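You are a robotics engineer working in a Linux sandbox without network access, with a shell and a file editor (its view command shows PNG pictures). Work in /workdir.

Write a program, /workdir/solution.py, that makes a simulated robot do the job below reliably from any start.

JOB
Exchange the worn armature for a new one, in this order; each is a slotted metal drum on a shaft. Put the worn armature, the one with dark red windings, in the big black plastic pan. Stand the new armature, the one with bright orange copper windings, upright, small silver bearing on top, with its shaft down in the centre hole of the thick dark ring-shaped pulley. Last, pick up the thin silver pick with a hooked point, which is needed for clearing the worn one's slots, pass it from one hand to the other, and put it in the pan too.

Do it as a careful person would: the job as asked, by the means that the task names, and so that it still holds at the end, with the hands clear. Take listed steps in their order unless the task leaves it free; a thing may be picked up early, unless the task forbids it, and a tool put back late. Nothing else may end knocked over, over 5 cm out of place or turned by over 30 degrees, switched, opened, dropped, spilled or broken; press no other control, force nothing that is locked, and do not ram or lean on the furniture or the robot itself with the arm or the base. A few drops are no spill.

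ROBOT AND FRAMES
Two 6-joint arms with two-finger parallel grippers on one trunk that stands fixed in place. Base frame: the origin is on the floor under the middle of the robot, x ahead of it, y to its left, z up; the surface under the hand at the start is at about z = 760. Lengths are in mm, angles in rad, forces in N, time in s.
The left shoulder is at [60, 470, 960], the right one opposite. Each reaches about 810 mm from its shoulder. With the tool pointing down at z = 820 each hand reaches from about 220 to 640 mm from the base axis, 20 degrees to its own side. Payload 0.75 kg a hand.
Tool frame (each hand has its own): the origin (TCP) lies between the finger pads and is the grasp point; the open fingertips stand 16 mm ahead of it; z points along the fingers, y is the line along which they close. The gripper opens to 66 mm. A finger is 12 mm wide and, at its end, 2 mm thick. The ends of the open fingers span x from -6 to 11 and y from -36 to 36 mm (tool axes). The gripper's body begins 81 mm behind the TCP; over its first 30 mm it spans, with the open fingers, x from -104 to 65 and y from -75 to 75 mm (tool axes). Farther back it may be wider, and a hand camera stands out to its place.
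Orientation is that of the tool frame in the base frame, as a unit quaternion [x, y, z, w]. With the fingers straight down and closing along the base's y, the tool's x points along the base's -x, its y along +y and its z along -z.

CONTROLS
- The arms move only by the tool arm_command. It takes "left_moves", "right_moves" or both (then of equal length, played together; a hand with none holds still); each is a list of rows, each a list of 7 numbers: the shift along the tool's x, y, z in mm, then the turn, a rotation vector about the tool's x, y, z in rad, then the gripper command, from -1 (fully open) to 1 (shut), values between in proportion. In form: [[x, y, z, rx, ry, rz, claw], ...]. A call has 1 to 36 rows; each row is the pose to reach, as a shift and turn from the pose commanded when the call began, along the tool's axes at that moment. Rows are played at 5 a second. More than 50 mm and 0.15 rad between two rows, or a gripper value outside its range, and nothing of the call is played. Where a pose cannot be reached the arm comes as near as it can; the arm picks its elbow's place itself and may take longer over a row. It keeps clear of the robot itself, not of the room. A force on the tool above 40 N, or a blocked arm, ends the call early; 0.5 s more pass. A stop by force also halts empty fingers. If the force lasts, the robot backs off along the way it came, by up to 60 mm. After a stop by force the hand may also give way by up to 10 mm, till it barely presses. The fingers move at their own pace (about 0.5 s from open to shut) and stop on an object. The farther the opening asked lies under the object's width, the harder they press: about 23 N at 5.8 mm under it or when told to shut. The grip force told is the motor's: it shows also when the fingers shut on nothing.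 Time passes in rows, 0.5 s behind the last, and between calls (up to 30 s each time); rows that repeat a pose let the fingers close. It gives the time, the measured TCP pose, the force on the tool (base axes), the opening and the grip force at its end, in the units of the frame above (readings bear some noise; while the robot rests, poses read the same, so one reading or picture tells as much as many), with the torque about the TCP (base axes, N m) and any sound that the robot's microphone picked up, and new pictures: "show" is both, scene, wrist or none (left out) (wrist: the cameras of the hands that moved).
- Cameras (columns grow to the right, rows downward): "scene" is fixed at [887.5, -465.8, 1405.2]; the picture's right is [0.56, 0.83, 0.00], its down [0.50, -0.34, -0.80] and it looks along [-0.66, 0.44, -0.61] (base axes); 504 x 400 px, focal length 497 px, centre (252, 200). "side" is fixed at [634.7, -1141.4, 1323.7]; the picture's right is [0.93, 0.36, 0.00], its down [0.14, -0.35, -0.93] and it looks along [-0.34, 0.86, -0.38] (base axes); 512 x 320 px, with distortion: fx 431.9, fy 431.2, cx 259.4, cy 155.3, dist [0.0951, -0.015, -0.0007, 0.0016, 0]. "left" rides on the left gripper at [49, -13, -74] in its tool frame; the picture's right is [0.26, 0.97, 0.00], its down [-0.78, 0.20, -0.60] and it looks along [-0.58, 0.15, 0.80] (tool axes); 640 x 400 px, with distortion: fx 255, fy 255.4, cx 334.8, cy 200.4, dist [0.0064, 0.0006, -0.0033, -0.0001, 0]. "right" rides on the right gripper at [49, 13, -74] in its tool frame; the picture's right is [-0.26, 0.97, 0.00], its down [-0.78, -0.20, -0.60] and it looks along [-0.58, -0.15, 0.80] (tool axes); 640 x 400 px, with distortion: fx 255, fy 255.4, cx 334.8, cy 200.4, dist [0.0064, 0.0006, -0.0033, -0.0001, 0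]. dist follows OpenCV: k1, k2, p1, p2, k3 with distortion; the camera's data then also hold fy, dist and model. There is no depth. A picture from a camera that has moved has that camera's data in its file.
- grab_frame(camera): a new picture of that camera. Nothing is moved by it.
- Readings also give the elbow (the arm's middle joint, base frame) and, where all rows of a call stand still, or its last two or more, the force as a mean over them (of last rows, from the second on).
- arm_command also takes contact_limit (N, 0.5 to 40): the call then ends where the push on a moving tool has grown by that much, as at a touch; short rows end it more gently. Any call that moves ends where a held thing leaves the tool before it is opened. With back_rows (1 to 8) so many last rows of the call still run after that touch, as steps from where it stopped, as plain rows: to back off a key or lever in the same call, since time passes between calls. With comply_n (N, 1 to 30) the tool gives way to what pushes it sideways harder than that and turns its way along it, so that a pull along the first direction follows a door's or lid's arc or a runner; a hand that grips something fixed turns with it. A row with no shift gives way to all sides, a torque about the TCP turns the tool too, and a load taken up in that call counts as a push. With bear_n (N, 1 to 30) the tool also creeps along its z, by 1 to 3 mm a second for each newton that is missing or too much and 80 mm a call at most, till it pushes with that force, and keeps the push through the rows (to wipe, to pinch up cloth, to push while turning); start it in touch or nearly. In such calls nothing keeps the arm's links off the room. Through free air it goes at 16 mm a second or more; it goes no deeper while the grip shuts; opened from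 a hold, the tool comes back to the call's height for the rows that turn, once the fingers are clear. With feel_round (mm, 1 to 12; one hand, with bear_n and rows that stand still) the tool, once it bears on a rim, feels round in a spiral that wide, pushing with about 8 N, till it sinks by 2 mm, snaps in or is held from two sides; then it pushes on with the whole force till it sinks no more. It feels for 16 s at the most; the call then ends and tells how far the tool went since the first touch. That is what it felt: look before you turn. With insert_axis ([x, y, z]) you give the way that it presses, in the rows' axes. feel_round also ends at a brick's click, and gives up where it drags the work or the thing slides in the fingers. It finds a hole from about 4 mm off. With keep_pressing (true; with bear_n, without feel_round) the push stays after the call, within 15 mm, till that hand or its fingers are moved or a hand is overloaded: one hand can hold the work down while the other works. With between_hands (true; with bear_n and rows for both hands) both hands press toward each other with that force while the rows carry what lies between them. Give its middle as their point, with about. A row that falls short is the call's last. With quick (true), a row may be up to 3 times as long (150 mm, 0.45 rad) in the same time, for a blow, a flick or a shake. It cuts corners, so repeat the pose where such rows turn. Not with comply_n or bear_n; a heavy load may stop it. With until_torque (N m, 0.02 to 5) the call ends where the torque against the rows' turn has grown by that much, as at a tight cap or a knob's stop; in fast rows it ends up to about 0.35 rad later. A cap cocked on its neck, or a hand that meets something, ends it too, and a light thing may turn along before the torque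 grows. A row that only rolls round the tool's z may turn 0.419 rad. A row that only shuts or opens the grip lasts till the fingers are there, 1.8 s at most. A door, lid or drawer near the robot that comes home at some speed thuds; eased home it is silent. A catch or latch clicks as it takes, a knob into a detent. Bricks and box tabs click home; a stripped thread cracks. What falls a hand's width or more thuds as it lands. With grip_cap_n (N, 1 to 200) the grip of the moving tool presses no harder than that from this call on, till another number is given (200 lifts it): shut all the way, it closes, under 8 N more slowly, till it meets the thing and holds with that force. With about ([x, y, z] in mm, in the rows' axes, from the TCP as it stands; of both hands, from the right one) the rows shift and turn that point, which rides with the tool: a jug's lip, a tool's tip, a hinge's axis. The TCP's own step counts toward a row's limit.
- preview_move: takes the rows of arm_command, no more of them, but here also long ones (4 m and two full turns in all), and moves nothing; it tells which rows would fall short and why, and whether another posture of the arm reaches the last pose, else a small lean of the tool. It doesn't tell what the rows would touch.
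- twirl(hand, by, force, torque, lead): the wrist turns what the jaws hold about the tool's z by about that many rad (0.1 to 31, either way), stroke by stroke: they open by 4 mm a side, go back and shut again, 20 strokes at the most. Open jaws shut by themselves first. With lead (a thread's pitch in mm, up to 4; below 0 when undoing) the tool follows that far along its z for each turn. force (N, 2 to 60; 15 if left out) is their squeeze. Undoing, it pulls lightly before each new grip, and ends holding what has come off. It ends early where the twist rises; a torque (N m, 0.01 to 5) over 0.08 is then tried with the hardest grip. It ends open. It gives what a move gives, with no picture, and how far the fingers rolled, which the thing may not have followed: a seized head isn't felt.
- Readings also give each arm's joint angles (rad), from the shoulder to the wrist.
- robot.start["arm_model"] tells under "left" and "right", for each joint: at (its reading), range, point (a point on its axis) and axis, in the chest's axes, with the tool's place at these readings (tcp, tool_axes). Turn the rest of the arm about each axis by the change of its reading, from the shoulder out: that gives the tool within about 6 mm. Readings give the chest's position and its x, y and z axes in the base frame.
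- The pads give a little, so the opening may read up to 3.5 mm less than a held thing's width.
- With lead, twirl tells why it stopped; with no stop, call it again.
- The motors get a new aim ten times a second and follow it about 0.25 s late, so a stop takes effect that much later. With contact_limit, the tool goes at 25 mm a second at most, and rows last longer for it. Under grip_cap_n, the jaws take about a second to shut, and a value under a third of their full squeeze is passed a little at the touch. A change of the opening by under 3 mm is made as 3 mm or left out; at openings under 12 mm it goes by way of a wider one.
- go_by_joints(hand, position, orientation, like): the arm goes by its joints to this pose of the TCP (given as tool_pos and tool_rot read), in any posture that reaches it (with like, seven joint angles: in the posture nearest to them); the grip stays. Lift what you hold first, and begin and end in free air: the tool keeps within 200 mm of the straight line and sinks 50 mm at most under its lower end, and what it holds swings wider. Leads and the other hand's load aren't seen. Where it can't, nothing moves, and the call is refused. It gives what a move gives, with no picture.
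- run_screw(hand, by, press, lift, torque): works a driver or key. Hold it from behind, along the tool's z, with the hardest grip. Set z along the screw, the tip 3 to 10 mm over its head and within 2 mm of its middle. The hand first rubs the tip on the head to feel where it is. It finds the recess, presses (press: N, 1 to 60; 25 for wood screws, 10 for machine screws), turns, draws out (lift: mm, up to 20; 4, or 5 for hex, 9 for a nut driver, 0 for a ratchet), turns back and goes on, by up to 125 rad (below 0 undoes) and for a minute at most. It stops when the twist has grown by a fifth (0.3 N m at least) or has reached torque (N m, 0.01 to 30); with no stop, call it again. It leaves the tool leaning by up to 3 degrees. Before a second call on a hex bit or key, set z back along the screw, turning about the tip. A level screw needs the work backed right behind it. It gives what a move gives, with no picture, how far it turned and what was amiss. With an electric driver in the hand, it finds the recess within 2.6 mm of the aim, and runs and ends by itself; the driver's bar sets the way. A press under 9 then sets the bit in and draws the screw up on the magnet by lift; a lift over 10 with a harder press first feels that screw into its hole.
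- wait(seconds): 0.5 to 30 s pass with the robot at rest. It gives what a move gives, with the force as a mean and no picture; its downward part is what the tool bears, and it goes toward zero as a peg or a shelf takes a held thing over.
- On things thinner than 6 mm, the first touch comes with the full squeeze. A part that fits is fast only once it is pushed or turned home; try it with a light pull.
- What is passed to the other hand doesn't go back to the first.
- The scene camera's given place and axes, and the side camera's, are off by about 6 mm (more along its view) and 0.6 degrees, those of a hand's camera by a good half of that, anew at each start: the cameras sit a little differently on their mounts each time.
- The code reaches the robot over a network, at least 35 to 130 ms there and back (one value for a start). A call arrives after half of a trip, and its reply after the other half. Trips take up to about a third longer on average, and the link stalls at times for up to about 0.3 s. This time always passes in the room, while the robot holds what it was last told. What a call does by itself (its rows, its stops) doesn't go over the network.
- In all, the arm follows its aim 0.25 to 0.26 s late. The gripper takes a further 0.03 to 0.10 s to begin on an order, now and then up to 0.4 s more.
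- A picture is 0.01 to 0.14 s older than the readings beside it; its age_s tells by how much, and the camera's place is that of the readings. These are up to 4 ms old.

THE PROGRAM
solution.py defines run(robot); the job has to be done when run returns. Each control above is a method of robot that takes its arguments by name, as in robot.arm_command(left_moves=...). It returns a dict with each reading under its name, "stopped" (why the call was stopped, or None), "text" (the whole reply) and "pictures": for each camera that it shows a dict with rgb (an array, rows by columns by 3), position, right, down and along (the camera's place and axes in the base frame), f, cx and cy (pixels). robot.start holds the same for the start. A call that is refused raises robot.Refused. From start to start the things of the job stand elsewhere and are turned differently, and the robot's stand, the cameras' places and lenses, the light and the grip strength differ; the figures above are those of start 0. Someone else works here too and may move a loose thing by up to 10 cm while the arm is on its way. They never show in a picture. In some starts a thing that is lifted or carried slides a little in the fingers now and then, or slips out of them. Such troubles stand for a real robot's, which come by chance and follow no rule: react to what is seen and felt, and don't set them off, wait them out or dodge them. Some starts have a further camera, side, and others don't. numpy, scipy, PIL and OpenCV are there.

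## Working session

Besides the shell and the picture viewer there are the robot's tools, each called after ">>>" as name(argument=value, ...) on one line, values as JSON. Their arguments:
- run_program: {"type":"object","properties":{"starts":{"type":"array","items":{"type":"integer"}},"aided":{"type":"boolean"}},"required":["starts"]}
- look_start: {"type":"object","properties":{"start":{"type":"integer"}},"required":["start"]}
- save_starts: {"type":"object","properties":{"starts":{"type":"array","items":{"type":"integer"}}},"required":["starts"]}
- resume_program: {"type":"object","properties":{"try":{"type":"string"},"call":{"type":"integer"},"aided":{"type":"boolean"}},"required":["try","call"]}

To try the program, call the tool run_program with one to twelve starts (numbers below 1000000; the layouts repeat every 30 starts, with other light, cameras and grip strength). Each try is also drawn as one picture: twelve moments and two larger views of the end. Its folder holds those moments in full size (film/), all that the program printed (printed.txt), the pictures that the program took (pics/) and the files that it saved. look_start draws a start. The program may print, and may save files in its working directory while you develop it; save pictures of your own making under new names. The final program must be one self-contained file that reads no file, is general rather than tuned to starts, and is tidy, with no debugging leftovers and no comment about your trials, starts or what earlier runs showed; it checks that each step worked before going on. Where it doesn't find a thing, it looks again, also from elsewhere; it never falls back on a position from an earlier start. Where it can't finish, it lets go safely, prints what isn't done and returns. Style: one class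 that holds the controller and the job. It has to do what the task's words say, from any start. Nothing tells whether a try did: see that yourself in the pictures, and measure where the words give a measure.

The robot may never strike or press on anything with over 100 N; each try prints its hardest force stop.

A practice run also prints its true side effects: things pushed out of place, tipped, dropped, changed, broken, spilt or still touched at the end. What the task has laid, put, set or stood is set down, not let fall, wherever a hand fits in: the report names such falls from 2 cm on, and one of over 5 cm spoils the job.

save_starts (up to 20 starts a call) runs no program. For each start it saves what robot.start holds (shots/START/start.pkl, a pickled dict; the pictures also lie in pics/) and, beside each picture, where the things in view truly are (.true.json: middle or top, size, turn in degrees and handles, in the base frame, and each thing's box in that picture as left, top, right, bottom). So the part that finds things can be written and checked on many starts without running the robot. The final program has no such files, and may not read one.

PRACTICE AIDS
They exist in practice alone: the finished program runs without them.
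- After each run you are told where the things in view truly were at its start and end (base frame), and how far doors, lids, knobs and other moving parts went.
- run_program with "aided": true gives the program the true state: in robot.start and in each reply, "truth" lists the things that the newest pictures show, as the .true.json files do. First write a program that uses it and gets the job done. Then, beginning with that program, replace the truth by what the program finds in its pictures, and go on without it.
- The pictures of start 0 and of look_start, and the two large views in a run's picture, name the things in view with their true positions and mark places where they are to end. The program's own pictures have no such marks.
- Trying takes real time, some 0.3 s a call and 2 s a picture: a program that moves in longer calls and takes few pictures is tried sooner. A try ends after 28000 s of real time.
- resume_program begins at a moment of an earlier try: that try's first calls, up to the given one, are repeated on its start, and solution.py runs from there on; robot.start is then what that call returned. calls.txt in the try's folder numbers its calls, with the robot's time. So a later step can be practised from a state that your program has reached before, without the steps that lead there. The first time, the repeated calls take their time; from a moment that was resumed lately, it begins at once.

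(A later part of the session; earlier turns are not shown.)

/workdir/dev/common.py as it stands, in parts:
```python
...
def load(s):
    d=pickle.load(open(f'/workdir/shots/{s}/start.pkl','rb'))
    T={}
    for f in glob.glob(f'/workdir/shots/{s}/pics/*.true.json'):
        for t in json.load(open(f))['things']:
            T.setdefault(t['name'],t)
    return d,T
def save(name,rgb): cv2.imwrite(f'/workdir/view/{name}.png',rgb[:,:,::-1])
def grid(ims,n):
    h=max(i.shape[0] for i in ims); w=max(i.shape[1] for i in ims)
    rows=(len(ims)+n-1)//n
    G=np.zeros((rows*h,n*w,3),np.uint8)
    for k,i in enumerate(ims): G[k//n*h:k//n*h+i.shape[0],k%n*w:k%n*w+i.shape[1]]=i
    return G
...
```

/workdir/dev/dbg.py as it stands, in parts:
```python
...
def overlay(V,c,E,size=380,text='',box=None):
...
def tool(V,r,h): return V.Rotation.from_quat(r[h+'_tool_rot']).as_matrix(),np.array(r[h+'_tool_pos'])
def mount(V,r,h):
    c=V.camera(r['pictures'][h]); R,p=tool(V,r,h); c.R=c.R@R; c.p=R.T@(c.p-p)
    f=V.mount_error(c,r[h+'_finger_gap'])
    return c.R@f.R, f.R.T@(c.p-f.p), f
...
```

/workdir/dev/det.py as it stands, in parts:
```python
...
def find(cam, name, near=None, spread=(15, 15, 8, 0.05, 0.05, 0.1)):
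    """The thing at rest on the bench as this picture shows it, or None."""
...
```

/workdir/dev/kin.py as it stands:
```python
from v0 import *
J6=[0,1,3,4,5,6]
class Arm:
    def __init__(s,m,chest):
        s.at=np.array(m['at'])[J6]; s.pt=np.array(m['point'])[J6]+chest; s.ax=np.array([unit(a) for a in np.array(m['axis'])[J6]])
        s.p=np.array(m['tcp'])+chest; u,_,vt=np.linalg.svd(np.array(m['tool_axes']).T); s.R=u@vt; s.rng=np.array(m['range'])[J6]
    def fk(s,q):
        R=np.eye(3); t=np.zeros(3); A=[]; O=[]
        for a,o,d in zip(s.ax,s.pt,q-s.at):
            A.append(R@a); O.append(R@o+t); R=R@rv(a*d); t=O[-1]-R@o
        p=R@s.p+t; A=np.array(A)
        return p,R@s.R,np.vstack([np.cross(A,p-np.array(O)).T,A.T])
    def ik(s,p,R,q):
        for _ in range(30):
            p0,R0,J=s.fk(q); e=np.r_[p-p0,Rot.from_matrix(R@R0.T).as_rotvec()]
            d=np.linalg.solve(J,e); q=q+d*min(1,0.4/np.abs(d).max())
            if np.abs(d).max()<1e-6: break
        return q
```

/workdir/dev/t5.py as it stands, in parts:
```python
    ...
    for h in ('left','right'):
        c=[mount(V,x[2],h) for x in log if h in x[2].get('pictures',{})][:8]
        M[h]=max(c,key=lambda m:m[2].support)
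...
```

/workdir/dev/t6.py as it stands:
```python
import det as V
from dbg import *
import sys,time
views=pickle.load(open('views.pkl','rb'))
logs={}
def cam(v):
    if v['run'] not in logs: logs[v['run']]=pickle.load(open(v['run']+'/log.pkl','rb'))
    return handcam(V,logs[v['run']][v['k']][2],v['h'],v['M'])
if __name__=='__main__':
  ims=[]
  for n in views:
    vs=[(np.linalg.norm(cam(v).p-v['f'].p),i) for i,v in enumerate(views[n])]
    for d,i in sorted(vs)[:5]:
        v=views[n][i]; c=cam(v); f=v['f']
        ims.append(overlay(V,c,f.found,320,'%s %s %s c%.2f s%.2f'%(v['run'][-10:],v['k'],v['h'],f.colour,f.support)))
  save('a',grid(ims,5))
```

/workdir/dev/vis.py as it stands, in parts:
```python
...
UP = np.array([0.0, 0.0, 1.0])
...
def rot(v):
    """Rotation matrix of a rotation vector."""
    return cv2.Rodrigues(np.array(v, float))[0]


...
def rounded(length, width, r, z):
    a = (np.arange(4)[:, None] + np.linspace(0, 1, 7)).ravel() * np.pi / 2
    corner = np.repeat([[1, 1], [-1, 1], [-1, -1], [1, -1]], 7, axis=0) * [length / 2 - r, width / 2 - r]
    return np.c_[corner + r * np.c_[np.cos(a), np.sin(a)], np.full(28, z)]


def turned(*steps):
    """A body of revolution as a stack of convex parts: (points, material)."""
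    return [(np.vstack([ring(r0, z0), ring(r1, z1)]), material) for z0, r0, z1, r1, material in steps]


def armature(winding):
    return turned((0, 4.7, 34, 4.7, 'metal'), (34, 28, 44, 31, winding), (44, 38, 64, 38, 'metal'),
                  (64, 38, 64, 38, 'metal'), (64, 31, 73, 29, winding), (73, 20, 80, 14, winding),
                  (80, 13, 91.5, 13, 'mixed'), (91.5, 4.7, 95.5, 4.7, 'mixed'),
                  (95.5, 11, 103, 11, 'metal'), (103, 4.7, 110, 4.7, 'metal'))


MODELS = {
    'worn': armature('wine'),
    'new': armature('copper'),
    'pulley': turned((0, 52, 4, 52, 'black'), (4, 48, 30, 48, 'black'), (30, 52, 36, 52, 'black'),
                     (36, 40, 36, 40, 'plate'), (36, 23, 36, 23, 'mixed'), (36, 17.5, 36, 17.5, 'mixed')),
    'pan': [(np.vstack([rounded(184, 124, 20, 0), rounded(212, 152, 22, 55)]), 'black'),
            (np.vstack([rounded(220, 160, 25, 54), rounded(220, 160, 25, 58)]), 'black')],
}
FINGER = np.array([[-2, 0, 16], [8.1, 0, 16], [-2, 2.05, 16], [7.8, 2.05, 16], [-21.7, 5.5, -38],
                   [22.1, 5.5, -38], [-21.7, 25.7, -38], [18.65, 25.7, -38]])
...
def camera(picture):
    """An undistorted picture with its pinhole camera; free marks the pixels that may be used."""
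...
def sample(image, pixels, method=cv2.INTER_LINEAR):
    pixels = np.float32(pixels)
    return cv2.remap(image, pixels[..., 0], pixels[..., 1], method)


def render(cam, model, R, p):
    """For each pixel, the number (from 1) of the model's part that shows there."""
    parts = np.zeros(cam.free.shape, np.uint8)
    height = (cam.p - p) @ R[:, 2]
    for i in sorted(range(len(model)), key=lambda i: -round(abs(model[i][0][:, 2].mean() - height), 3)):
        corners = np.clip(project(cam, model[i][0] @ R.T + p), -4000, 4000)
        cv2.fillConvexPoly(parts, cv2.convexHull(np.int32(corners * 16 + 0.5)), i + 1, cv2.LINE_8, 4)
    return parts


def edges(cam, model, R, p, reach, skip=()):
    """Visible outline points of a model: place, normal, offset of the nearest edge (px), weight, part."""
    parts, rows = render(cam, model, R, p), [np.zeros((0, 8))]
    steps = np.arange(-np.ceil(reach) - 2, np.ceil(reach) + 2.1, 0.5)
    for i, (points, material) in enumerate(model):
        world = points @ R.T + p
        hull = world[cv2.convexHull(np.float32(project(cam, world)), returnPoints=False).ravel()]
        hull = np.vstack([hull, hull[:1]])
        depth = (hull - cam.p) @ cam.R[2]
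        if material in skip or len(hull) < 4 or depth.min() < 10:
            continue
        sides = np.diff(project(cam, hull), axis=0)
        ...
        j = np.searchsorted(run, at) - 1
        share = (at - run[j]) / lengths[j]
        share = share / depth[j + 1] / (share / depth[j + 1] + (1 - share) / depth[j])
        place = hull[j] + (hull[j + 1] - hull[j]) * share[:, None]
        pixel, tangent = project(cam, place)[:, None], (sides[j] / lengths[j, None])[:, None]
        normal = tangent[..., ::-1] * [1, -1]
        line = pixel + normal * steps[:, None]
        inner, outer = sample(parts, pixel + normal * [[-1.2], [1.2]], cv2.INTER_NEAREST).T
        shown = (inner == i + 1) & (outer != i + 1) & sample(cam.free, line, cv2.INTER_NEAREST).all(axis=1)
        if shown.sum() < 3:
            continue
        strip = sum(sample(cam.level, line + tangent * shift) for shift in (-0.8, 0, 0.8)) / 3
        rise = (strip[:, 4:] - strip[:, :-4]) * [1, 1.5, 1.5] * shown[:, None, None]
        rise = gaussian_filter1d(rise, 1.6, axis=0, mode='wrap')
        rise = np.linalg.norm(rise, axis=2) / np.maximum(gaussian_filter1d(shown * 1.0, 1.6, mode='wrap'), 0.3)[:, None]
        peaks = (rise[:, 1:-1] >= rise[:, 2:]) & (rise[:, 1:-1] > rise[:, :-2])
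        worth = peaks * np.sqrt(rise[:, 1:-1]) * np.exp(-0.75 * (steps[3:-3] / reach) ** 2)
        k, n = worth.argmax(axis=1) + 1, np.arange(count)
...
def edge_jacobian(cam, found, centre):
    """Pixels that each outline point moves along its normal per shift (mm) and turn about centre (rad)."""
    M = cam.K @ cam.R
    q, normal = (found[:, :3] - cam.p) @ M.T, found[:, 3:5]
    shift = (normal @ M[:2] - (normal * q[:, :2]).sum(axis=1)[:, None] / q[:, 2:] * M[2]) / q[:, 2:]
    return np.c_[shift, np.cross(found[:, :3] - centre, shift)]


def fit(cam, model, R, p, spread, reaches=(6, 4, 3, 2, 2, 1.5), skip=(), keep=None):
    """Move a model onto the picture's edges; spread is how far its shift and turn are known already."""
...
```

View /workdir/view/a.png

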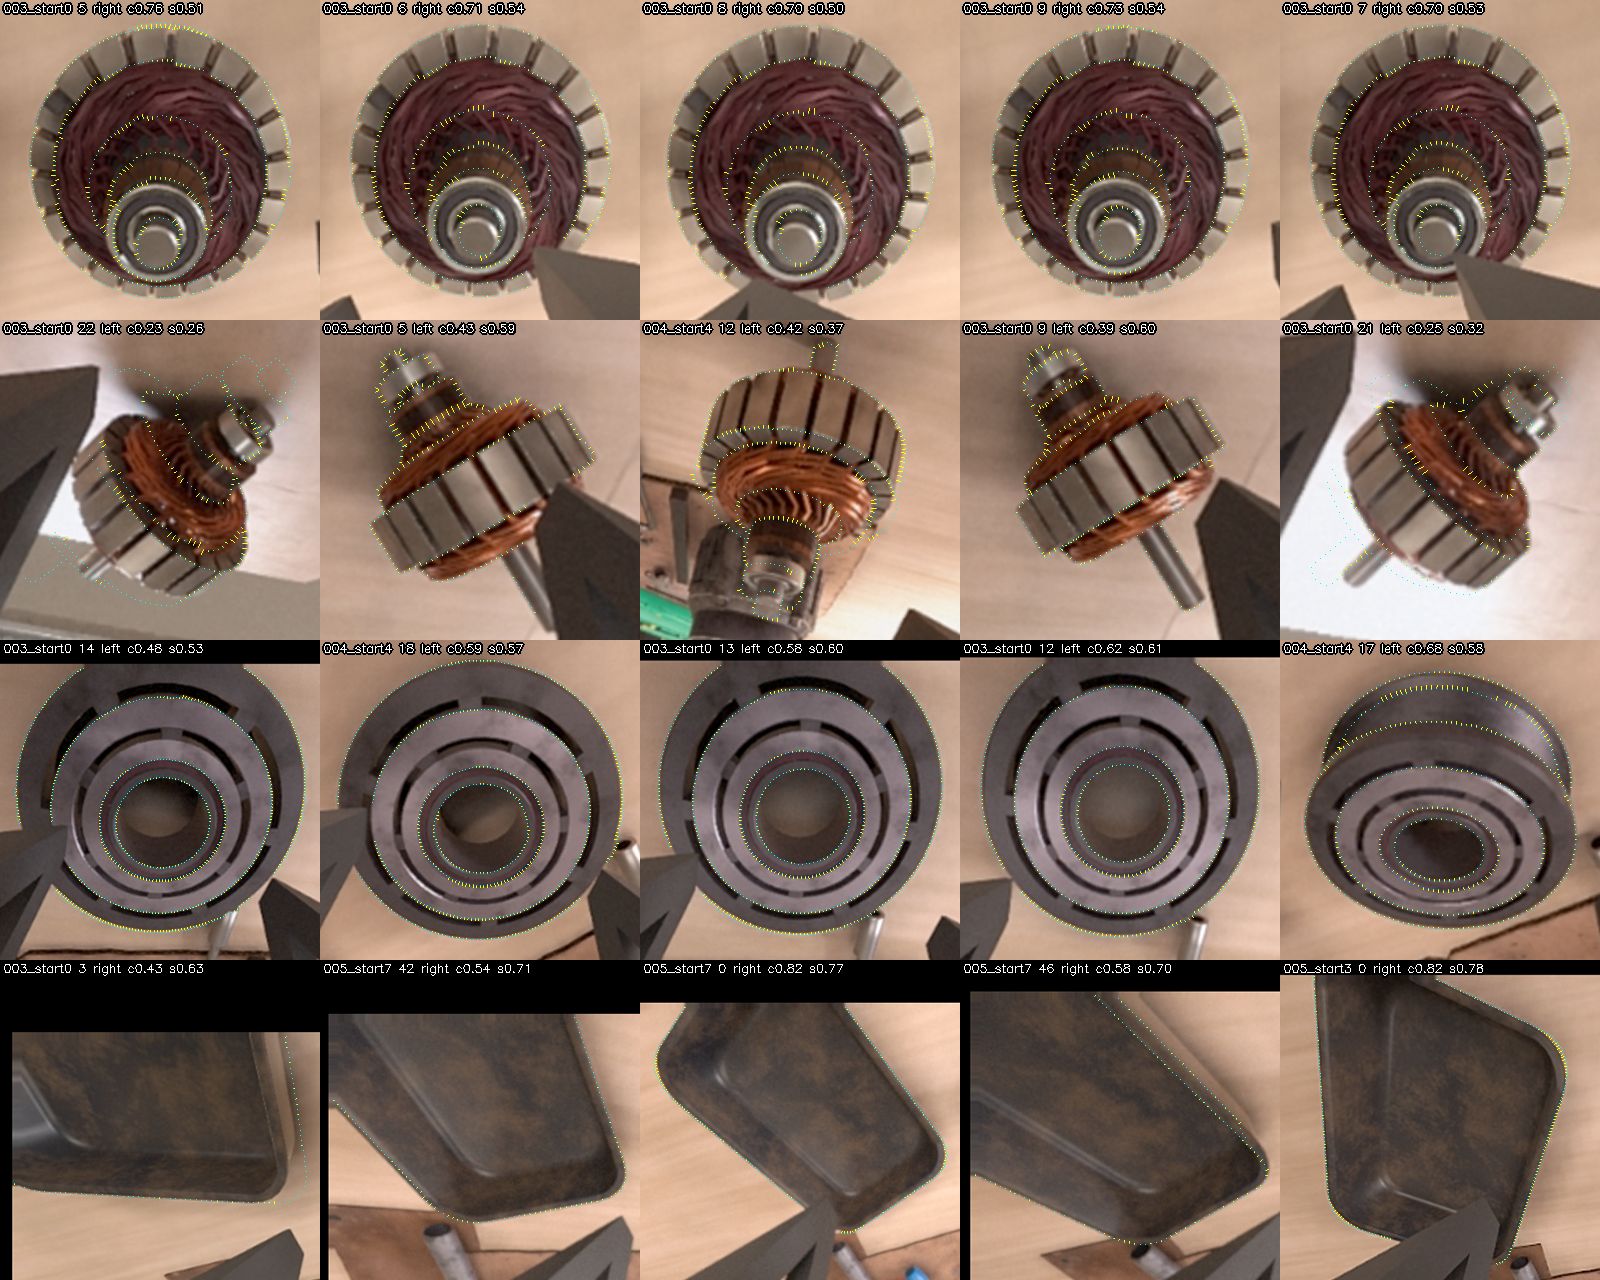

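```bash
cd /workdir/dev; python - <<'E'
s=open('vis.py').read()
s=s.replace("""        shown = (inner == i + 1) & (outer != i + 1) & sample(cam.free, line, cv2.INTER_NEAREST).all(axis=1)
""","""        shown = (inner == i + 1) & (materials[outer] != material) & sample(cam.free, line, cv2.INTER_NEAREST).all(axis=1)
""")
s=s.replace("""    steps = np.arange(-np.ceil(reach) - 2""","""    materials = np.array([''] + [material for _, material in model])
    steps = np.arange(-np.ceil(reach) - 2""")
a=s.index('def armature(winding)'); b=s.index('FINGER = ')
s=s[:a]+'''def armature(winding):
    return turned((0, 4.7, 34, 4.7, 'shaft'), (34, 28, 44, 31, winding), (44, 38, 64, 38, 'metal'),
                  (64, 31, 73, 29, winding), (73, 20, 80, 14, winding), (80, 13, 91.5, 13, 'commutator'),
                  (95.5, 11, 103, 11, 'metal'), (103, 4.7, 110, 4.7, 'shaft'))


MODELS = {
    'worn': armature('wine'),
    'new': armature('copper'),
    'pulley': turned((0, 52, 36, 52, 'black'), (36, 40, 36, 40, 'plate'), (36, 22.5, 36, 22.5, 'seal'),
                     (36, 17.5, 36, 17.5, 'bore')),
    'pan': [(np.vstack([rounded(204, 144, 18, 0), rounded(220, 160, 25, 54), rounded(220, 160, 25, 58)]), 'black')],
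}
'''+s[b:]
open('vis.py','w').write(s)
E
cat > t7.py <<'E'
from t6 import *
# joint refinement of ring radii / heights
def calib(names,steps,build):
    data=[]
    for n in names:
        for v in views[n]:
            f=v['f']
            if f.support<0.5 or f.colour<0.35: continue
            c=cam(v)
            if np.linalg.norm(c.p-f.p)<330: data.append((n,c,f))
    print(len(data))
    rings=sorted({(s[0],s[1]) for s in steps}|{(s[2],s[3]) for s in steps}); x=np.array(rings,float); x0=x.copy()
    for it in range(4):
        st=[(*x[rings.index((s[0],s[1]))],*x[rings.index((s[2],s[3]))],s[4]) for s in steps]
        H=np.eye(x.size)*np.tile([20,20],len(x)); g=-H@(x-x0).ravel(); sup=[]
        for k,(n,c,f) in enumerate(data):
            m=build(st,n); f=V.fit(c,m,f.R,f.p,(15,15,15,.1,.1,.1),(2.5,2,2)); data[k]=(n,c,f); E=f.found; sup.append(f.support)
            if len(E)<20: continue
            J=V.edge_jacobian(c,E,f.p); L=(E[:,:3]-f.p)@f.R; A=np.zeros((len(E),x.size))
            rad=np.c_[L[:,:2]/np.linalg.norm(L[:,:2],axis=1)[:,None],0*L[:,0]]@f.R.T
            jr=(J[:,:3]*rad).sum(1); jz=J[:,:3]@f.R[:,2]
            for i,e in enumerate(E):
                s=steps[int(e[7])]; a,b=rings.index((s[0],s[1])),rings.index((s[2],s[3]))
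                t=np.clip((L[i,2]-x[a,0])/(x[b,0]-x[a,0]+1e-9),0,1)
                for r,w in ((a,1-t),(b,t)): A[i,2*r]+=w*jz[i]; A[i,2*r+1]+=w*jr[i]
            w=E[:,6]/(1+(E[:,5]/1.2)**2)
            P=np.linalg.inv((J.T*w)@J+np.diag([.01]*3+[100]*3)); B=(A.T*w)@J
            H+=(A.T*w)@A-B@P@B.T; g+=(A.T*w)@E[:,5]-B@P@((J.T*w)@E[:,5])
        for r,(z,rr) in enumerate(rings):
            if rr in (38,52): H[2*r+1,2*r+1]+=1e6
            if (z,rr) in ((64,38),(36,52),(0,4.7),(110,4.7),(0,52)): H[2*r,2*r]+=1e6
        x+=np.linalg.solve(H,g).reshape(-1,2); print(np.mean(sup))
    for a,b in zip(x0,x): print(a,b)
calib(['worn','new'],[(0, 4.7, 34, 4.7, 'shaft'), (34, 28, 44, 31, 'w'), (44, 38, 64, 38, 'metal'),(64, 31, 73, 29, 'w'), (73, 20, 80, 14, 'w'), (80, 13, 91.5, 13, 'commutator'),(95.5, 11, 103, 11, 'metal'), (103, 4.7, 110, 4.7, 'shaft')],lambda st,n:V.turned(*st))
calib(['pulley'],[(0, 52, 36, 52, 'black'), (36, 40, 36, 40, 'plate'), (36, 22.5, 36, 22.5, 'seal'),(36, 17.5, 36, 17.5, 'bore')],lambda st,n:V.turned(*st))
cs=[]
for s in range(14):
    d,T=load(s); c=V.camera(d['pictures']['scene']); f=V.find(c,'pan',spread=(15,15,2,0.01,0.01,0.1)); cs.append((c,f))
for d in (10,14,18,22,26):
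  for r in (18,22,26,30):
    m=[(np.vstack([V.rounded(220-d, 160-d, r-d/2+2, 0), V.rounded(220, 160, r, 54), V.rounded(220, 160, r, 58)]), 'black')]
    print(d,r,'%.3f'%np.mean([V.fit(c,m,f.R,f.p,(15,15,15,0.01,0.01,0.1),(2,2,1.5)).support for c,f in cs]),end=' | ')
  print()
E
python t7.py
```

```text
24
0.6695836070209453
0.6856406588983468
0.6930161579493083
0.6965494903941291
[0.  4.7] [-0.   4.8]
[34.   4.7] [34.   4.7]
[34. 28.] [34.1 27.7]
[44. 31.] [43.6 31.1]
[44. 38.] [43.8 38. ]
[64. 31.] [64.9 31.4]
[64. 38.] [64. 38.]
[73. 20.] [73. 20.]
[73. 29.] [72.5 29.3]
[80. 13.] [81.3 13.1]
[80. 14.] [80.2 14.1]
[91.5 13. ] [91.5 13.1]
[95.5 11. ] [95.5 10.8]
[103.    4.7] [102.8   5.1]
[103.  11.] [102.9  11. ]
[110.    4.7] [110.    4.3]
17
0.6668307656833781
0.9105698394220234
0.9214430966223643
0.9218814776053729
[ 0. 52.] [ 0. 52.]
[36.  17.5] [36.  17.5]
[36.  22.5] [36.  22.5]
[36. 40.] [37.2 40.3]
[36. 52.] [36. 52.]
10 18 0.562 | 10 22 0.581 | 10 26 0.574 | 10 30 0.578 | 
14 18 0.562 | 14 22 0.573 | 14 26 0.591 | 14 30 0.604 | 
18 18 0.570 | 18 22 0.578 | 18 26 0.602 | 18 30 0.612 | 
22 18 0.583 | 22 22 0.602 | 22 26 0.626 | 22 30 0.646 | 
26 18 0.585 | 26 22 0.614 | 26 26 0.643 | 26 30 0.671 | 
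```

```bash
cd /workdir/dev; cat > t8.py <<'E'
from t6 import *
cs=[]
for s in range(20):
    d,T=load(s); c=V.camera(d['pictures']['scene']); f=V.find(c,'pan',spread=(15,15,2,0.01,0.01,0.1)); cs.append((c,f))
from scipy.optimize import minimize
def model(x):
    d,r,r0,z0=x
    return [(np.vstack([V.rounded(220-d, 160-d, r0, z0), V.rounded(220, 160, r, 55), V.rounded(220, 160, r, 58)]), 'black')]
def cost(x): return -np.mean([V.fit(c,model(x),f.R,f.p,(15,15,15,0.01,0.01,0.1),(3,2,1.5)).support for c,f in cs])
r=minimize(cost,[28,30,20,0],method='Nelder-Mead',options=dict(maxfev=70,initial_simplex=np.array([28,30,20,0])+np.vstack([np.zeros(4),np.eye(4)*5])))
print(r.x,r.fun)
ims=[]
for c,f in cs[:10]:
    f=V.fit(c,model(r.x),f.R,f.p,(15,15,15,0.01,0.01,0.1),(3,2,1.5)); ims.append(overlay(V,c,f.found,320,'%.2f'%f.support))
save('a',grid(ims,5))
E
python t8.py
```

```text
[28.8 29.7 24.2 -1.5] -0.7092016448444715
```

View /workdir/view/a.png

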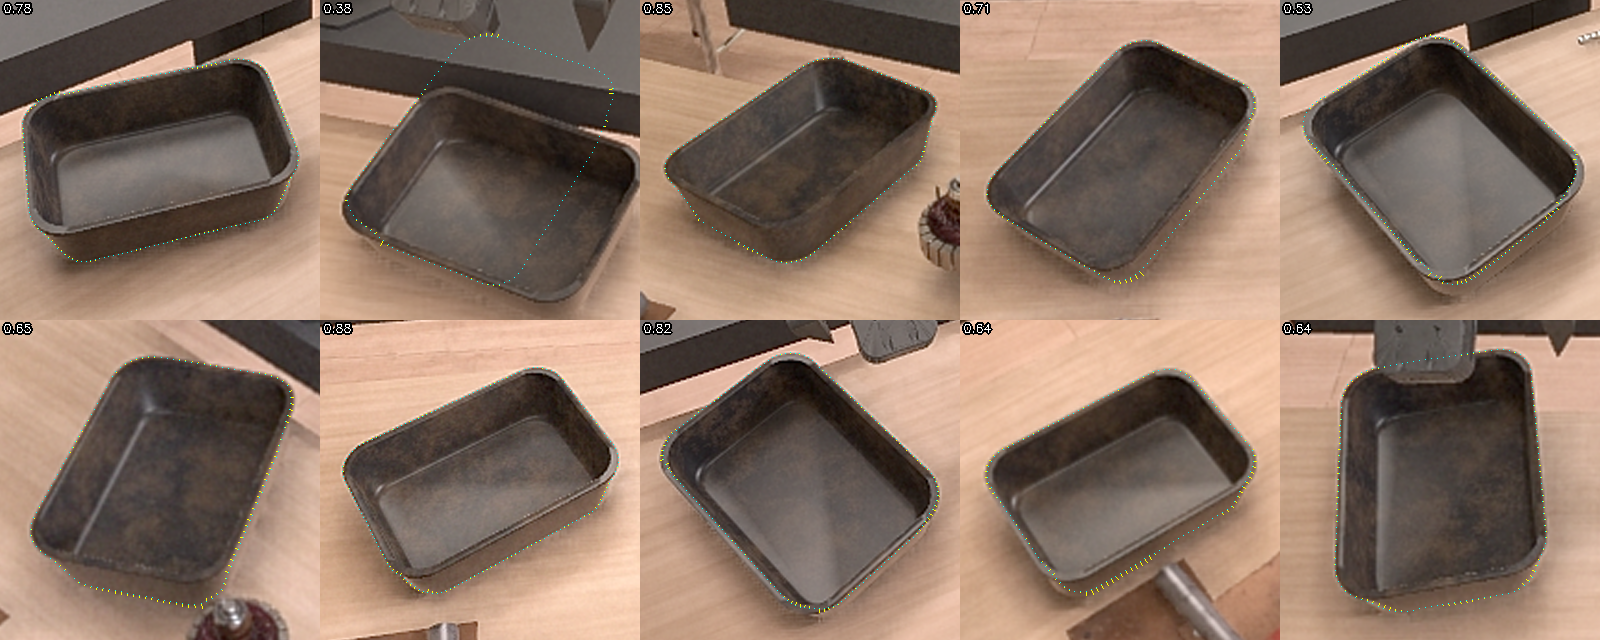

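```bash
cd /workdir/dev; python - <<'E'
s=open('vis.py').read()
a=s.index('def armature(winding)'); b=s.index('FINGER = ')
s=s[:a]+'''def armature(winding):
    return turned((0, 4.7, 34, 4.7, 'shaft'), (34, 27.7, 44, 31, winding), (44, 38, 64, 38, 'metal'),
                  (64, 31.4, 72.5, 29.3, winding), (72.5, 20, 81, 14, winding), (81, 13, 91.5, 13, 'commutator'),
                  (95.5, 11, 103, 11, 'metal'), (103, 4.7, 110, 4.7, 'shaft'))


MODELS = {
    'worn': armature('wine'),
    'new': armature('copper'),
    'pulley': turned((0, 52, 35, 52, 'black'), (36, 40.3, 36, 40.3, 'plate'), (36, 22.5, 36, 22.5, 'seal'),
                     (36, 17.5, 36, 17.5, 'bore')),
    'pan': [(np.vstack([rounded(191, 131, 24, 0), rounded(220, 160, 30, 55), rounded(220, 160, 30, 58)]), 'black')],
}
'''+s[b:]
s=s.replace("(36, 22.5, 36, 22.5, 'seal')","(35, 22.5, 35, 22.5, 'seal')").replace("(36, 17.5, 36, 17.5, 'bore')","(35, 17.5, 35, 17.5, 'bore')")
s=s.replace("    for i in sorted(range(len(model)), key=lambda i: -round(abs(model[i][0][:, 2].mean() - height), 3)):","    for i in sorted(range(len(model)), key=lambda i: -round(abs(model[i][0][:, 2].mean() - height) / 3)):")
open('vis.py','w').write(s)
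E
grep -n "sorted(range" vis.py
python - <<'E'
s=open('/workdir/dev/vis.py').read()
a=s.index("    height = (cam.p - p) @ R[:, 2]"); b=s.index("        corners = np.clip")
s=s[:a]+"""    height = (cam.p - p) @ R[:, 2]
    below = sum(points[:, 2].min() < height for points, _ in model)
    for i in [*range(len(model) - 1, below - 1, -1), *range(below)]:
"""+s[b:]
open('/workdir/dev/vis.py','w').write(s)
E
cat > t9.py <<'E'
from t6 import *
from kin import Arm,J6
from scipy.optimize import least_squares
np.set_printoptions(precision=1)
for run in sorted({v['run'] for v in views['pulley'] if '005' in v['run']}):
  for h in ('left','right'):
    obs=[]
    for n in ('worn','new','pulley'):
        for v in views[n]:
            if v['run']!=run or v['h']!=h or v['f'].support<0.5 or v['T']['tilt']: continue
            c=cam(v); f=V.fit(c,V.MODELS[n],v['f'].R,v['f'].p,(30,30,30,.2,.2,.2),(2.5,2,1.5)); r=logs[run][v['k']][2]
            R,p=tool(V,r,h); mid=np.vstack([a for a,_ in V.MODELS[n]]).mean(0)
            B=np.kron(np.eye(2),R); info=B.T@f.info@B
            obs.append((np.array(r[h+'_joint angles'])[J6],R.T@(f.R@mid+f.p-p),R.T@f.R[:,2],np.array([*v['T']['centre'][:2],760])+mid,np.linalg.cholesky(np.linalg.inv(np.linalg.inv(info+np.diag([1e-3]*3+[1]*3))+np.diag([.3**2]*3+[.003**2]*3))).T,R,p))
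    st=logs[run][0][2]; A=Arm(st['arm_model'][h],np.array(st['chest position']))
    def res(x,mode,raw=False):
        out=[]
        for q,pc,ax,P,L,R0,p0 in obs:
            if mode=='joint': p,R,J=A.fk(q+x[:6]); pr=x[6:]*1e3
            if mode=='sag':
                J=A.fk(q)[2]; p,R,J=A.fk(q+x[:6]-J[2]/500*np.r_[0,x[6],x[7],x[8],x[8],0]); pr=x[6:]*10
            if mode=='left': R=V.rot(x[:3])@R0; p=p0+x[3:6]*200; pr=x[6:]
            if mode=='right': R=R0@V.rot(x[:3]); p=p0+x[3:6]*200; pr=x[6:]
            e=np.r_[R.T@(P-p)-pc,np.cross(ax,R[2])]
            out.append(np.r_[e[:3],np.degrees(e[3:])] if raw else L@e)
        return np.array(out) if raw else np.r_[np.ravel(out),pr,x*10]
    print(run[-8:],h,len(obs),'none',np.sqrt((res(np.zeros(9),'joint',1)**2).mean(0)))
    for mode in ('joint','sag','left','right'):
        r=least_squares(res,np.zeros(9),args=(mode,),loss='soft_l1')
        print('     ',mode,'%.0f'%r.cost,np.median(np.abs(res(r.x,mode,1)),0)*1.5,np.degrees(r.x[:9 if mode=='sag' else 6]))
E
python t9.py
```

```text
131:    for i in sorted(range(len(model)), key=lambda i: -round(abs(model[i][0][:, 2].mean() - height) / 3)):
5_start1 left 24 none [ 5.8 11.9  5.9  0.7  0.9  0.1]
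      joint 70 [1.9 1.  4.3 0.8 0.8 0.1] [ 0.1 -0.5  0.4  1.  -0.8 -2.2]
      sag 65 [2.  1.1 3.9 0.7 0.7 0.1] [ 0.1 -0.7  0.7  0.9 -0.7 -2.2  0.2 -0.6  0.8]
      left 216 [3.8 1.9 3.3 1.1 0.7 0.2] [-0.9  0.3 -1.7 -1.  -1.2  0.7]
      right 154 [2.  1.4 3.  0.4 0.4 0.1] [ 0.4 -0.2  2.1 -1.1 -1.8  0.5]
5_start1 right 17 none [8.1 8.7 8.1 1.2 2.9 0.5]
      joint 81 [2.  1.5 4.  0.7 0.7 0.2] [ 0.9 -1.1  1.5 -0.3 -2.5  2.3]
      sag 67 [2.  1.3 3.7 0.7 0.8 0.2] [ 0.8 -3.   3.8 -0.3 -3.2  2.3  1.5 -2.1  0.2]
      left 159 [1.4 3.9 3.  0.8 0.8 0.3] [ 1.9 -1.5 -1.7 -2.   1.3  0.5]
      right 186 [0.9 3.2 1.6 2.1 2.2 0.4] [-1.  -0.7  2.1 -0.1  2.   1.9]
_start14 left 23 none [21.  17.5  8.   4.7  4.2  0.7]
      joint 72 [0.7 1.4 3.4 0.8 0.8 0.1] [ 2.8  0.5 -0.4 -6.2 -0.6  2.1]
      sag 71 [0.8 1.4 3.6 0.8 0.7 0.1] [ 2.8  0.6 -0.5 -6.2 -0.6  2.1 -0.2  0.2 -0.5]
      left 529 [5.1 6.8 4.3 1.1 0.8 0.2] [ 3.  -5.3 -1.4  1.3 -1.   1.2]
      right 771 [4.5 8.5 7.4 2.5 2.2 0.2] [-3.  -3.3  1.6  3.4  0.1  0.8]
_start14 right 21 none [8.2 4.4 3.5 1.3 1.5 0.3]
      joint 77 [1.2 0.6 2.6 0.9 1.  0.2] [-0.9 -0.8  1.   1.3  0.4 -3. ]
      sag 67 [0.9 0.8 2.1 1.2 0.9 0.2] [-0.9 -0.5 -0.5  1.1  1.  -3.   0.1  1.   1. ]
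      left 253 [2.5 2.4 1.1 1.2 1.1 0.5] [ 0.1  2.1  1.2  1.3 -2.1  1. ]
      right 189 [1.8 1.4 1.6 1.6 1.  0.3] [-0.4  1.2 -2.2 -0.  -1.7  0.7]
5_start3 left 17 none [17.6 11.5  6.3  4.6  3.2  0.5]
      joint 50 [2.4 1.5 5.3 1.  1.1 0. ] [ 2.4  0.3  0.1 -4.8 -1.9 -1.6]
      sag 45 [2.2 1.5 5.7 1.1 1.1 0.1] [ 2.3  0.6  1.9 -4.7 -2.2 -1.8 -0.8 -2.3 -0.4]
      left 217 [3.7 2.6 4.6 0.9 0.7 0.1] [ 3.3 -5.2 -4.4  0.2 -2.8 -0.6]
      right 485 [6.5 7.  6.1 6.4 4.1 0.3] [-0.8  0.6  4.   6.2 -0.5 -0. ]
5_start3 right 19 none [11.9 12.2  0.9  1.7  1.2  0.5]
      joint 42 [0.8 0.9 2.1 0.6 0.7 0.2] [-0.3 -0.1  0.1  0.9  0.6 -7.6]
      sag 40 [0.8 0.8 2.1 0.6 0.5 0.2] [-0.4  0.2  0.6  1.   0.7 -7.6 -0.3 -1.   0.6]
      left 278 [1.7 2.8 1.2 1.3 1.3 0.2] [-1.6  0.5  6.3 -0.3 -0.4  0.7]
      right 85 [1.1 1.  1.  1.2 1.1 0.3] [ 0.   0.1 -7.1 -1.6 -0.5 -0.5]
5_start4 left 24 none [ 7.5 10.6  4.5  1.9  1.4  0.3]
      joint 58 [1.2 1.2 3.5 0.6 1.  0.1] [ 0.5 -0.1  0.1 -2.   0.6  1.7]
      sag 42 [1.1 0.7 3.5 0.5 0.8 0.1] [ 0.5  1.  -0.9 -1.9  1.2  1.7 -0.9  0.5  0. ]
      left 225 [2.5 2.3 1.7 1.1 1.1 0.2] [ 2.3 -1.5  0.7 -0.2  0.4  0.3]
      right 305 [2.7 3.1 4.7 3.5 1.7 0.6] [ 0.4  0.4 -0.9  1.8  3.3  0.8]
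5_start4 right 22 none [4.  2.2 6.4 0.9 1.5 0.3]
      joint 55 [1.3 1.2 3.1 0.8 1.  0.3] [ 0.3 -0.8  0.6 -0.4  0.3 -0.4]
      sag 55 [1.3 1.1 3.1 0.8 1.1 0.3] [ 0.3 -0.6  0.7 -0.4  0.3 -0.4 -0.2 -0.2  0.1]
      left 55 [1.  1.2 2.7 0.9 1.1 0.3] [-0.3 -0.5  0.6 -1.1 -0.5  1.2]
      right 62 [1.2 1.2 3.  0.8 1.1 0.3] [ 0.2  0.1 -0.6 -0.8 -0.5  1.2]
5_start7 left 22 none [ 8.9 22.6  7.7  2.6  1.4  0.4]
      joint 93 [1.5 1.5 2.  0.6 0.6 0.1] [ 0.5 -0.5  0.1  2.2 -1.4 -0.6]
      sag 63 [1.8 1.8 2.4 1.  0.8 0.1] [ 0.1 -2.3  3.   2.5 -2.8 -1.3  0.8 -1.7 -0.3]
      left 162 [2.2 2.  3.4 0.9 0.9 0.1] [-3.4  0.6 -0.9 -1.2 -2.3  0.5]
      right 218 [3.  2.8 4.6 1.6 2.5 0.1] [ 1.8  0.3  0.5 -1.6 -4.6  0.8]
5_start7 right 19 none [5.  5.3 9.4 1.1 2.4 0.3]
      joint 51 [1.2 1.1 2.8 0.4 0.7 0.1] [ 0.7 -0.9  0.8 -0.6 -1.2  0.7]
      sag 46 [0.9 0.8 2.5 0.5 0.7 0.1] [ 0.7 -1.6  1.8 -0.6 -1.2  0.8  0.7 -1.5  1.5]
      left 74 [1.5 1.2 3.3 0.8 0.9 0.3] [ 0.9 -1.3  0.3 -1.2  0.4  1.2]
      right 102 [0.8 1.8 2.1 0.9 1.  0.2] [-0.3 -0.7  0.3 -0.4  0.8  2.2]
```

```bash
cd /workdir/dev
cat > t10.py <<'E'
from common import *
from kin import Arm,J6
import matplotlib; matplotlib.use('Agg'); import matplotlib.pyplot as plt
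fig,ax=plt.subplots(2,3,figsize=(16,9)); ax=ax.ravel()
for k,run in enumerate(sorted(glob.glob('/workdir/runs/005*'))):
    log=pickle.load(open(run+'/log.pkl','rb')); st=log[0][2]
    for h in ('left','right'):
        A=Arm(st['arm_model'][h],np.array(st['chest position'])); qp=None; D=[]
        for tag,cmd,r in log[1:]:
            q=np.array(r[h+'_joint angles'])[J6]; qc=A.ik(*cmd[h],q)
            if qp is not None and 'out of reach' not in r['text']:
                p,R,J=A.fk(q); D.append((q-qp,qc-q,np.linalg.norm((p-R[:,2]*150-A.pt[1])[:2]),np.full(6,tag=='step')))
            qp=q
        for j in range(6):
            for d,l,rad,s in D:
                if abs(d[j])>0.003: ax[j].plot(rad,l[j]*1e3,('^' if d[j]>0 else 'v'),color='C%d'%(2*k+(h=='left')),ms=3 if s[0] else 7,mfc=None if d[j]>0 else 'none')
for a in ax: a.grid()
plt.tight_layout(); plt.savefig('/workdir/view/a.png',dpi=90)
print(st['arm_model']['left'])
E
python t10.py
```

```text
Traceback (most recent call last):
  File "/workdir/dev/t10.py", line 3, in <module>
    import matplotlib; matplotlib.use('Agg'); import matplotlib.pyplot as plt
    ^^^^^^^^^^^^^^^^^
ModuleNotFoundError: No module named 'matplotlib'
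```

```bash
cd /workdir/dev; cat > t10.py <<'E'
from common import *
from kin import Arm,J6
for k,run in enumerate(sorted(glob.glob('/workdir/runs/005*'))):
    log=pickle.load(open(run+'/log.pkl','rb')); st=log[0][2]
    for h in ('left','right'):
        A=Arm(st['arm_model'][h],np.array(st['chest position'])); qp=None; D=[]
        for tag,cmd,r in log[1:]:
            q=np.array(r[h+'_joint angles'])[J6]; qc=A.ik(*cmd[h],q)
            if qp is not None and 'out of reach' not in r['text']:
                p,R,J=A.fk(q); D.append((q-qp,qc-q,np.linalg.norm((p-R[:,2]*150-A.pt[1])[:2]),np.full(6,tag=='step')))
            qp=q
        out=''
        for j in range(6):
            up=np.array([l[j] for d,l,rad,s in D if d[j]>0.004])*1e3; dn=np.array([l[j] for d,l,rad,s in D if d[j]<-0.004])*1e3
            out+=' | %5.1f~%3.1f %5.1f~%3.1f'%(np.median(up),up.std(),np.median(dn),dn.std())
        print(run[-7:],h[0],out)
        if k==0 and h=='left':
            for j in (1,2): print(sorted((int(rad),int(l[j]*1e3)) for d,l,rad,s in D if abs(d[j])>0.004))
print(st['arm_model']['left'])
E
python t10.py
```

```text
_start1 l  |  -1.3~1.3  -3.8~6.2 |  10.9~4.3  -7.9~14.1 |   6.7~10.0 -11.1~5.6 |   0.5~8.8   5.5~4.0 |   4.5~2.2  -6.7~3.6 |  -2.1~1.8  -1.7~9.3
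[(200, -2), (272, -13), (304, 13), (305, 9), (306, 4), (310, 0), (313, -27), (328, 15), (358, -19), (386, 11), (389, 13), (399, 10), (423, 8), (425, 9), (432, 14)]
[(200, 7), (272, 5), (304, -15), (305, -10), (306, -15), (310, 7), (313, -12), (328, -13), (358, 15), (386, -15), (386, -13), (386, -11), (386, 2), (387, -12), (387, -11), (387, -9), (387, -9), (387, 6), (387, 8), (388, 4), (388, 8), (389, -9), (399, -13), (423, 5), (425, -4), (432, -10)]
_start1 r  |  -1.4~1.7  -5.2~6.8 |   9.0~3.2 -25.6~11.5 |   8.2~8.9  -8.1~3.0 |   2.4~13.0   3.9~2.2 |  -1.6~3.9  -7.9~5.5 |  -2.2~7.5  -5.7~10.1
start14 l  |   1.0~3.0  -2.0~6.1 |   9.0~5.5 -20.7~10.9 |   6.6~6.6 -11.2~5.3 |  -1.6~10.9  -2.3~6.2 |   1.2~2.2  -3.3~1.5 |  -1.5~5.0  -5.3~8.3
start14 r  |   3.3~2.2  -2.7~7.2 |  14.7~5.8  -2.3~18.7 |   6.4~14.6 -11.7~5.9 |   0.8~13.0   2.1~2.7 |   4.6~5.2  -2.0~7.8 |   4.0~1.5  -5.5~9.6
_start3 l  |   2.9~4.0   0.1~2.5 |  11.5~7.3 -21.9~15.8 |  12.5~13.1  -5.9~5.3 |  -4.8~5.5  -5.5~7.4 |  -0.4~3.9  -6.9~3.2 |   2.4~2.7   2.2~4.4
_start3 r  |   2.5~2.4  -1.2~3.6 |   9.2~4.7 -23.2~14.6 |   6.2~11.6  -6.2~7.9 |   0.4~11.4   1.2~7.9 |   1.6~4.8   1.5~6.6 |   2.5~4.3   6.3~7.7
_start4 l  |   1.3~2.6   0.0~5.5 |  14.2~7.4 -12.2~11.0 |   4.7~9.5 -12.9~4.7 |  -4.1~11.0  -2.2~10.5 |   6.8~4.1  -3.5~4.4 |   6.1~5.8   4.5~8.4
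_start4 r  |   0.8~1.1  -3.9~5.5 |   6.5~6.3 -18.9~11.6 |   4.5~9.7 -13.2~5.7 |   3.8~12.3  -0.5~0.7 |   4.9~5.1  -1.3~2.8 |  -0.4~1.0  -5.4~9.7
_start7 l  |   0.8~2.6   1.0~4.0 |   6.8~5.5 -16.1~15.2 |   9.2~10.5  -2.9~7.0 |   0.1~10.2  -3.7~6.3 |   1.0~4.8  -3.8~5.0 |   1.1~4.3  -1.4~5.2
_start7 r  |  -0.8~1.9   2.4~6.3 |  12.6~4.5 -15.3~11.1 |   1.5~8.9  -9.9~5.0 |   3.2~15.1   2.8~2.3 |   5.0~3.0  -0.4~2.5 |   0.5~6.0  -1.5~9.2
{'at': [0.87144, 0.12043, 0.00017, 1.25768, -0.00052, 1.7743, 0.87074], 'range': [[-3.05433, 3.05433], [-1.81514, 1.22173], [0.0, 0.0], [0.03491, 3.10669], [-3.05433, 3.05433], [-1.8326, 2.19911], [-3.05433, 3.05433]], 'point': [[60.0, 470.0, -48.0], [60.0, 470.0, 0.0], [60.0, 470.0, 0.0], [121.3, 397.2, 290.7], [247.6, 246.9, 329.0], [310.8, 171.8, 348.1], [310.1, 172.7, 243.4]], 'axis': [[0.0, 0.0, -1.0], [0.7653, 0.6437, 0.0], [0.0, 0.0, 0.0], [0.7653, 0.6437, 0.0], [-0.6318, 0.7511, -0.1914], [0.7652, 0.6438, 0.0006], [0.0065, -0.0087, 0.9999]], 'slides': [False, False, False, False, False, False, False], 'tcp': [309.6, 173.6, 148.4], 'tool_axes': [[-1.0, -0.0003, 0.0057], [-0.0002, 1.0, 0.0087], [-0.0057, 0.0087, -0.9999]]}
```

```bash
cd /workdir/dev; cat > arm.py <<'E'
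from det import *

DOWN = np.diag([-1.0, 1.0, -1.0])
SIDEWAYS = np.array([0.0, 1.0, 0.0])
JOINT_AXES = np.array([UP, SIDEWAYS, SIDEWAYS, UP, SIDEWAYS, UP])
JOINT_LOW = np.array([-2.9, -1.5, 0.45, -2.8, 0.3, -2.8])
JOINT_HIGH = np.array([2.9, 1.36, 2.7, 2.8, 2.05, 2.8])
JOINT_ERROR = np.radians([1.5, 0.7, 0.7, 3.0, 1.5, 3.0])
LAG_FORWARD = np.array([1.0, 9.0, 5.0, 1.0, 3.5, 1.0]) / 1000
LAG_BACK = np.array([-1.0, -19.0, -10.0, -1.0, -3.5, -1.0]) / 1000


def forward(arm, q):
    """Tool orientation and place for six joint angles, with each joint's axis and a point on it."""
    R, p, axes, points = np.eye(3), arm.shoulder, [], []
    for axis, angle, length in zip(JOINT_AXES, q, (0, arm.links[0], 0, arm.links[1], 0, arm.links[2])):
        axes.append(R @ axis)
        points.append(p)
        R = R @ rot(axis * angle)
        p = p + R[:, 2] * length
    return R, p, np.array(axes), np.array(points)


def inverse(arm, R, p):
    """Joint angles for a tool pose, elbow up; out of reach, the arm is stretched towards it."""
    (upper, fore, hand), wrist = arm.links, p - R[:, 2] * arm.links[2] - arm.shoulder
    bend = np.arccos(np.clip((wrist @ wrist - upper ** 2 - fore ** 2) / (2 * upper * fore), -1, 0.995))
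    waist = np.arctan2(wrist[1], wrist[0])
    lift = np.arctan2(np.hypot(*wrist[:2]), wrist[2]) - np.arctan2(fore * np.sin(bend), upper + fore * np.cos(bend))
    W = (rot(UP * waist) @ rot(SIDEWAYS * (lift + bend))).T @ R
    return np.array([waist, lift, bend, np.arctan2(W[1, 2], W[0, 2]), np.arccos(np.clip(W[2, 2], -1, 1)),
                     np.arctan2(W[2, 1], -W[2, 0])])
E
cat > t11.py <<'E'
import arm as V
from dbg import *
np.set_printoptions(precision=4)
for s in (0,5,11):
  d,T=load(s)
  for h in ('left','right'):
    m=d['arm_model'][h]; ax=np.array(d['chest axes']); P=np.array(m['point']+[m['tcp']])@ax+d['chest position']
    a=V.SimpleNamespace(shoulder=P[1],links=np.linalg.norm(np.diff(P[[1,3,5,7]],axis=0),axis=1))
    R,p=tool(V,d,h); q=V.inverse(a,R,p); print(a.shoulder,a.links,q,d[h+'_joint angles'],np.abs(V.forward(a,q)[1]-p).max(),np.abs(V.forward(a,q)[0]-R).max())
print(d.keys())
import time
for s in range(40):
    d,T=load(s); print(s,[ '%.2f'%mount(V,d,h)[2].support for h in ('left','right')],np.int32(d['chest position']),end='; ')
E
python t11.py
```

```text
[ 59.994 469.988 959.9  ] [305.8287 299.998  199.7137] [-0.9115  0.5191  1.1079 -0.0014  1.5259 -0.9115] [0.913, 0.323, 0.0, 1.306, 0.0, 1.525, 0.911] 1.1368683772161603e-13 2.220446049250313e-16
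[  59.806 -470.012  959.9  ] [305.8527 300.0182 199.8098] [0.8753 0.3307 1.1234 0.0023 1.6972 0.8755] [0.876, 0.134, 0.0, 1.319, 0.002, 1.696, 0.874] 2.842170943040401e-14 2.418143539139467e-16
[ 59.9 469.9 960.1] [305.867  299.9698 199.8199] [-1.1289  0.9395  0.4079 -0.0003  1.8077 -1.1269] [1.129, 0.745, 0.0, 0.6, 0.002, 1.81, 1.126] 2.2737367544323206e-13 4.440892098500626e-16
[  59.9 -470.1  960.1] [305.8037 300.019  199.7099] [ 0.137   0.1325  1.3161 -0.0029  1.7015  0.1347] [0.136, -0.063, 0.0, 1.511, -0.002, 1.703, 0.133] 2.2737367544323206e-13 2.220446049250313e-16
[ 59.894 470.088 959.9  ] [305.8652 299.9848 199.7193] [-0.9785  0.8471  0.5749  0.0018  1.7329 -0.9762] [0.977, 0.649, 0.0, 0.775, 0.0, 1.731, 0.976] 1.1368683772161603e-13 5.551115123125783e-16
[  59.706 -469.912  959.9  ] [305.9044 299.9313 199.7043] [0.6473 0.0588 1.4469 0.0004 1.6431 0.6473] [0.648, -0.138, 0.0, 1.644, 0.0, 1.642, 0.648] 5.684341886080802e-14 2.220446049250313e-16
dict_keys(['stopped', 'text', 't', 'left_tool_pos', 'left_tool_rot', 'left_ft_force', 'left_ft_torque', 'left_finger_gap', 'left_grasp_force', 'left_joint angles', 'left_elbow', 'right_tool_pos', 'right_tool_rot', 'right_ft_force', 'right_ft_torque', 'right_finger_gap', 'right_grasp_force', 'right_joint angles', 'right_elbow', 'chest position', 'chest axes', 'pictures', 'arm_model'])
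0 ['0.77', '0.95'] [  0   0 959]; 1 ['0.74', '0.94'] [  0   0 960]; 2 ['0.84', '0.91'] [  0   0 960]; 3 ['0.86', '0.88'] [  0   0 960]; 4 ['0.77', '0.86'] [  0   0 960]; 5 ['0.68', '0.93'] [  0   0 960]; 6 ['0.74', '0.58'] [  0   0 960]; 7 ['0.90', '0.88'] [  0   0 960]; 8 ['0.89', '0.88'] [  0   0 960]; 9 ['0.87', '0.97'] [  0   0 960]; 10 ['0.87', '0.94'] [  0   0 960]; 11 ['0.90', '0.94'] [  0   0 959]; 12 ['0.96', '0.85'] [  0   0 960]; 13 ['0.84', '0.92'] [  0   0 959]; 14 ['0.73', '0.94'] [  0   0 960]; 15 ['0.69', '0.93'] [  0   0 960]; 16 ['0.86', '0.80'] [  0   0 960]; 17 ['0.89', '0.73'] [  0   0 959]; 18 ['0.90', '0.92'] [  0   0 960]; 19 ['0.83', '0.90'] [  0   0 960]; 20 ['0.79', '0.92'] [  0   0 959]; 21 ['0.82', '0.97'] [  0   0 960]; 22 ['0.74', '0.78'] [  0   0 959]; 23 ['0.77', '0.55'] [  0   0 960]; 24 ['0.92', '0.98'] [  0   0 959]; 25 ['0.84', '0.88'] [  0   0 960]; 26 ['0.94', '0.98'] [  0   0 959]; 27 ['0.76', '0.83'] [  0   0 960]; 28 ['0.93', '0.80'] [  0   0 960]; 29 ['0.87', '0.85'] [  0   0 959]; 30 ['0.85', '0.91'] [  0   0 960]; 31 ['0.86', '0.96'] [  0   0 960]; 32 ['0.76', '0.94'] [  0   0 960]; 33 ['0.65', '0.58'] [  0   0 959]; 34 ['0.91', '0.84'] [  0   0 960]; 35 ['0.69', '0.93'] [  0   0 960]; 36 ['0.77', '0.59'] [  0   0 959]; 37 ['0.88', '0.91'] [  0   0 960]; 38 ['0.72', '0.62'] [  0   0 960]; 39 ['0.66', '0.95'] [  0   0 959]; 
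```

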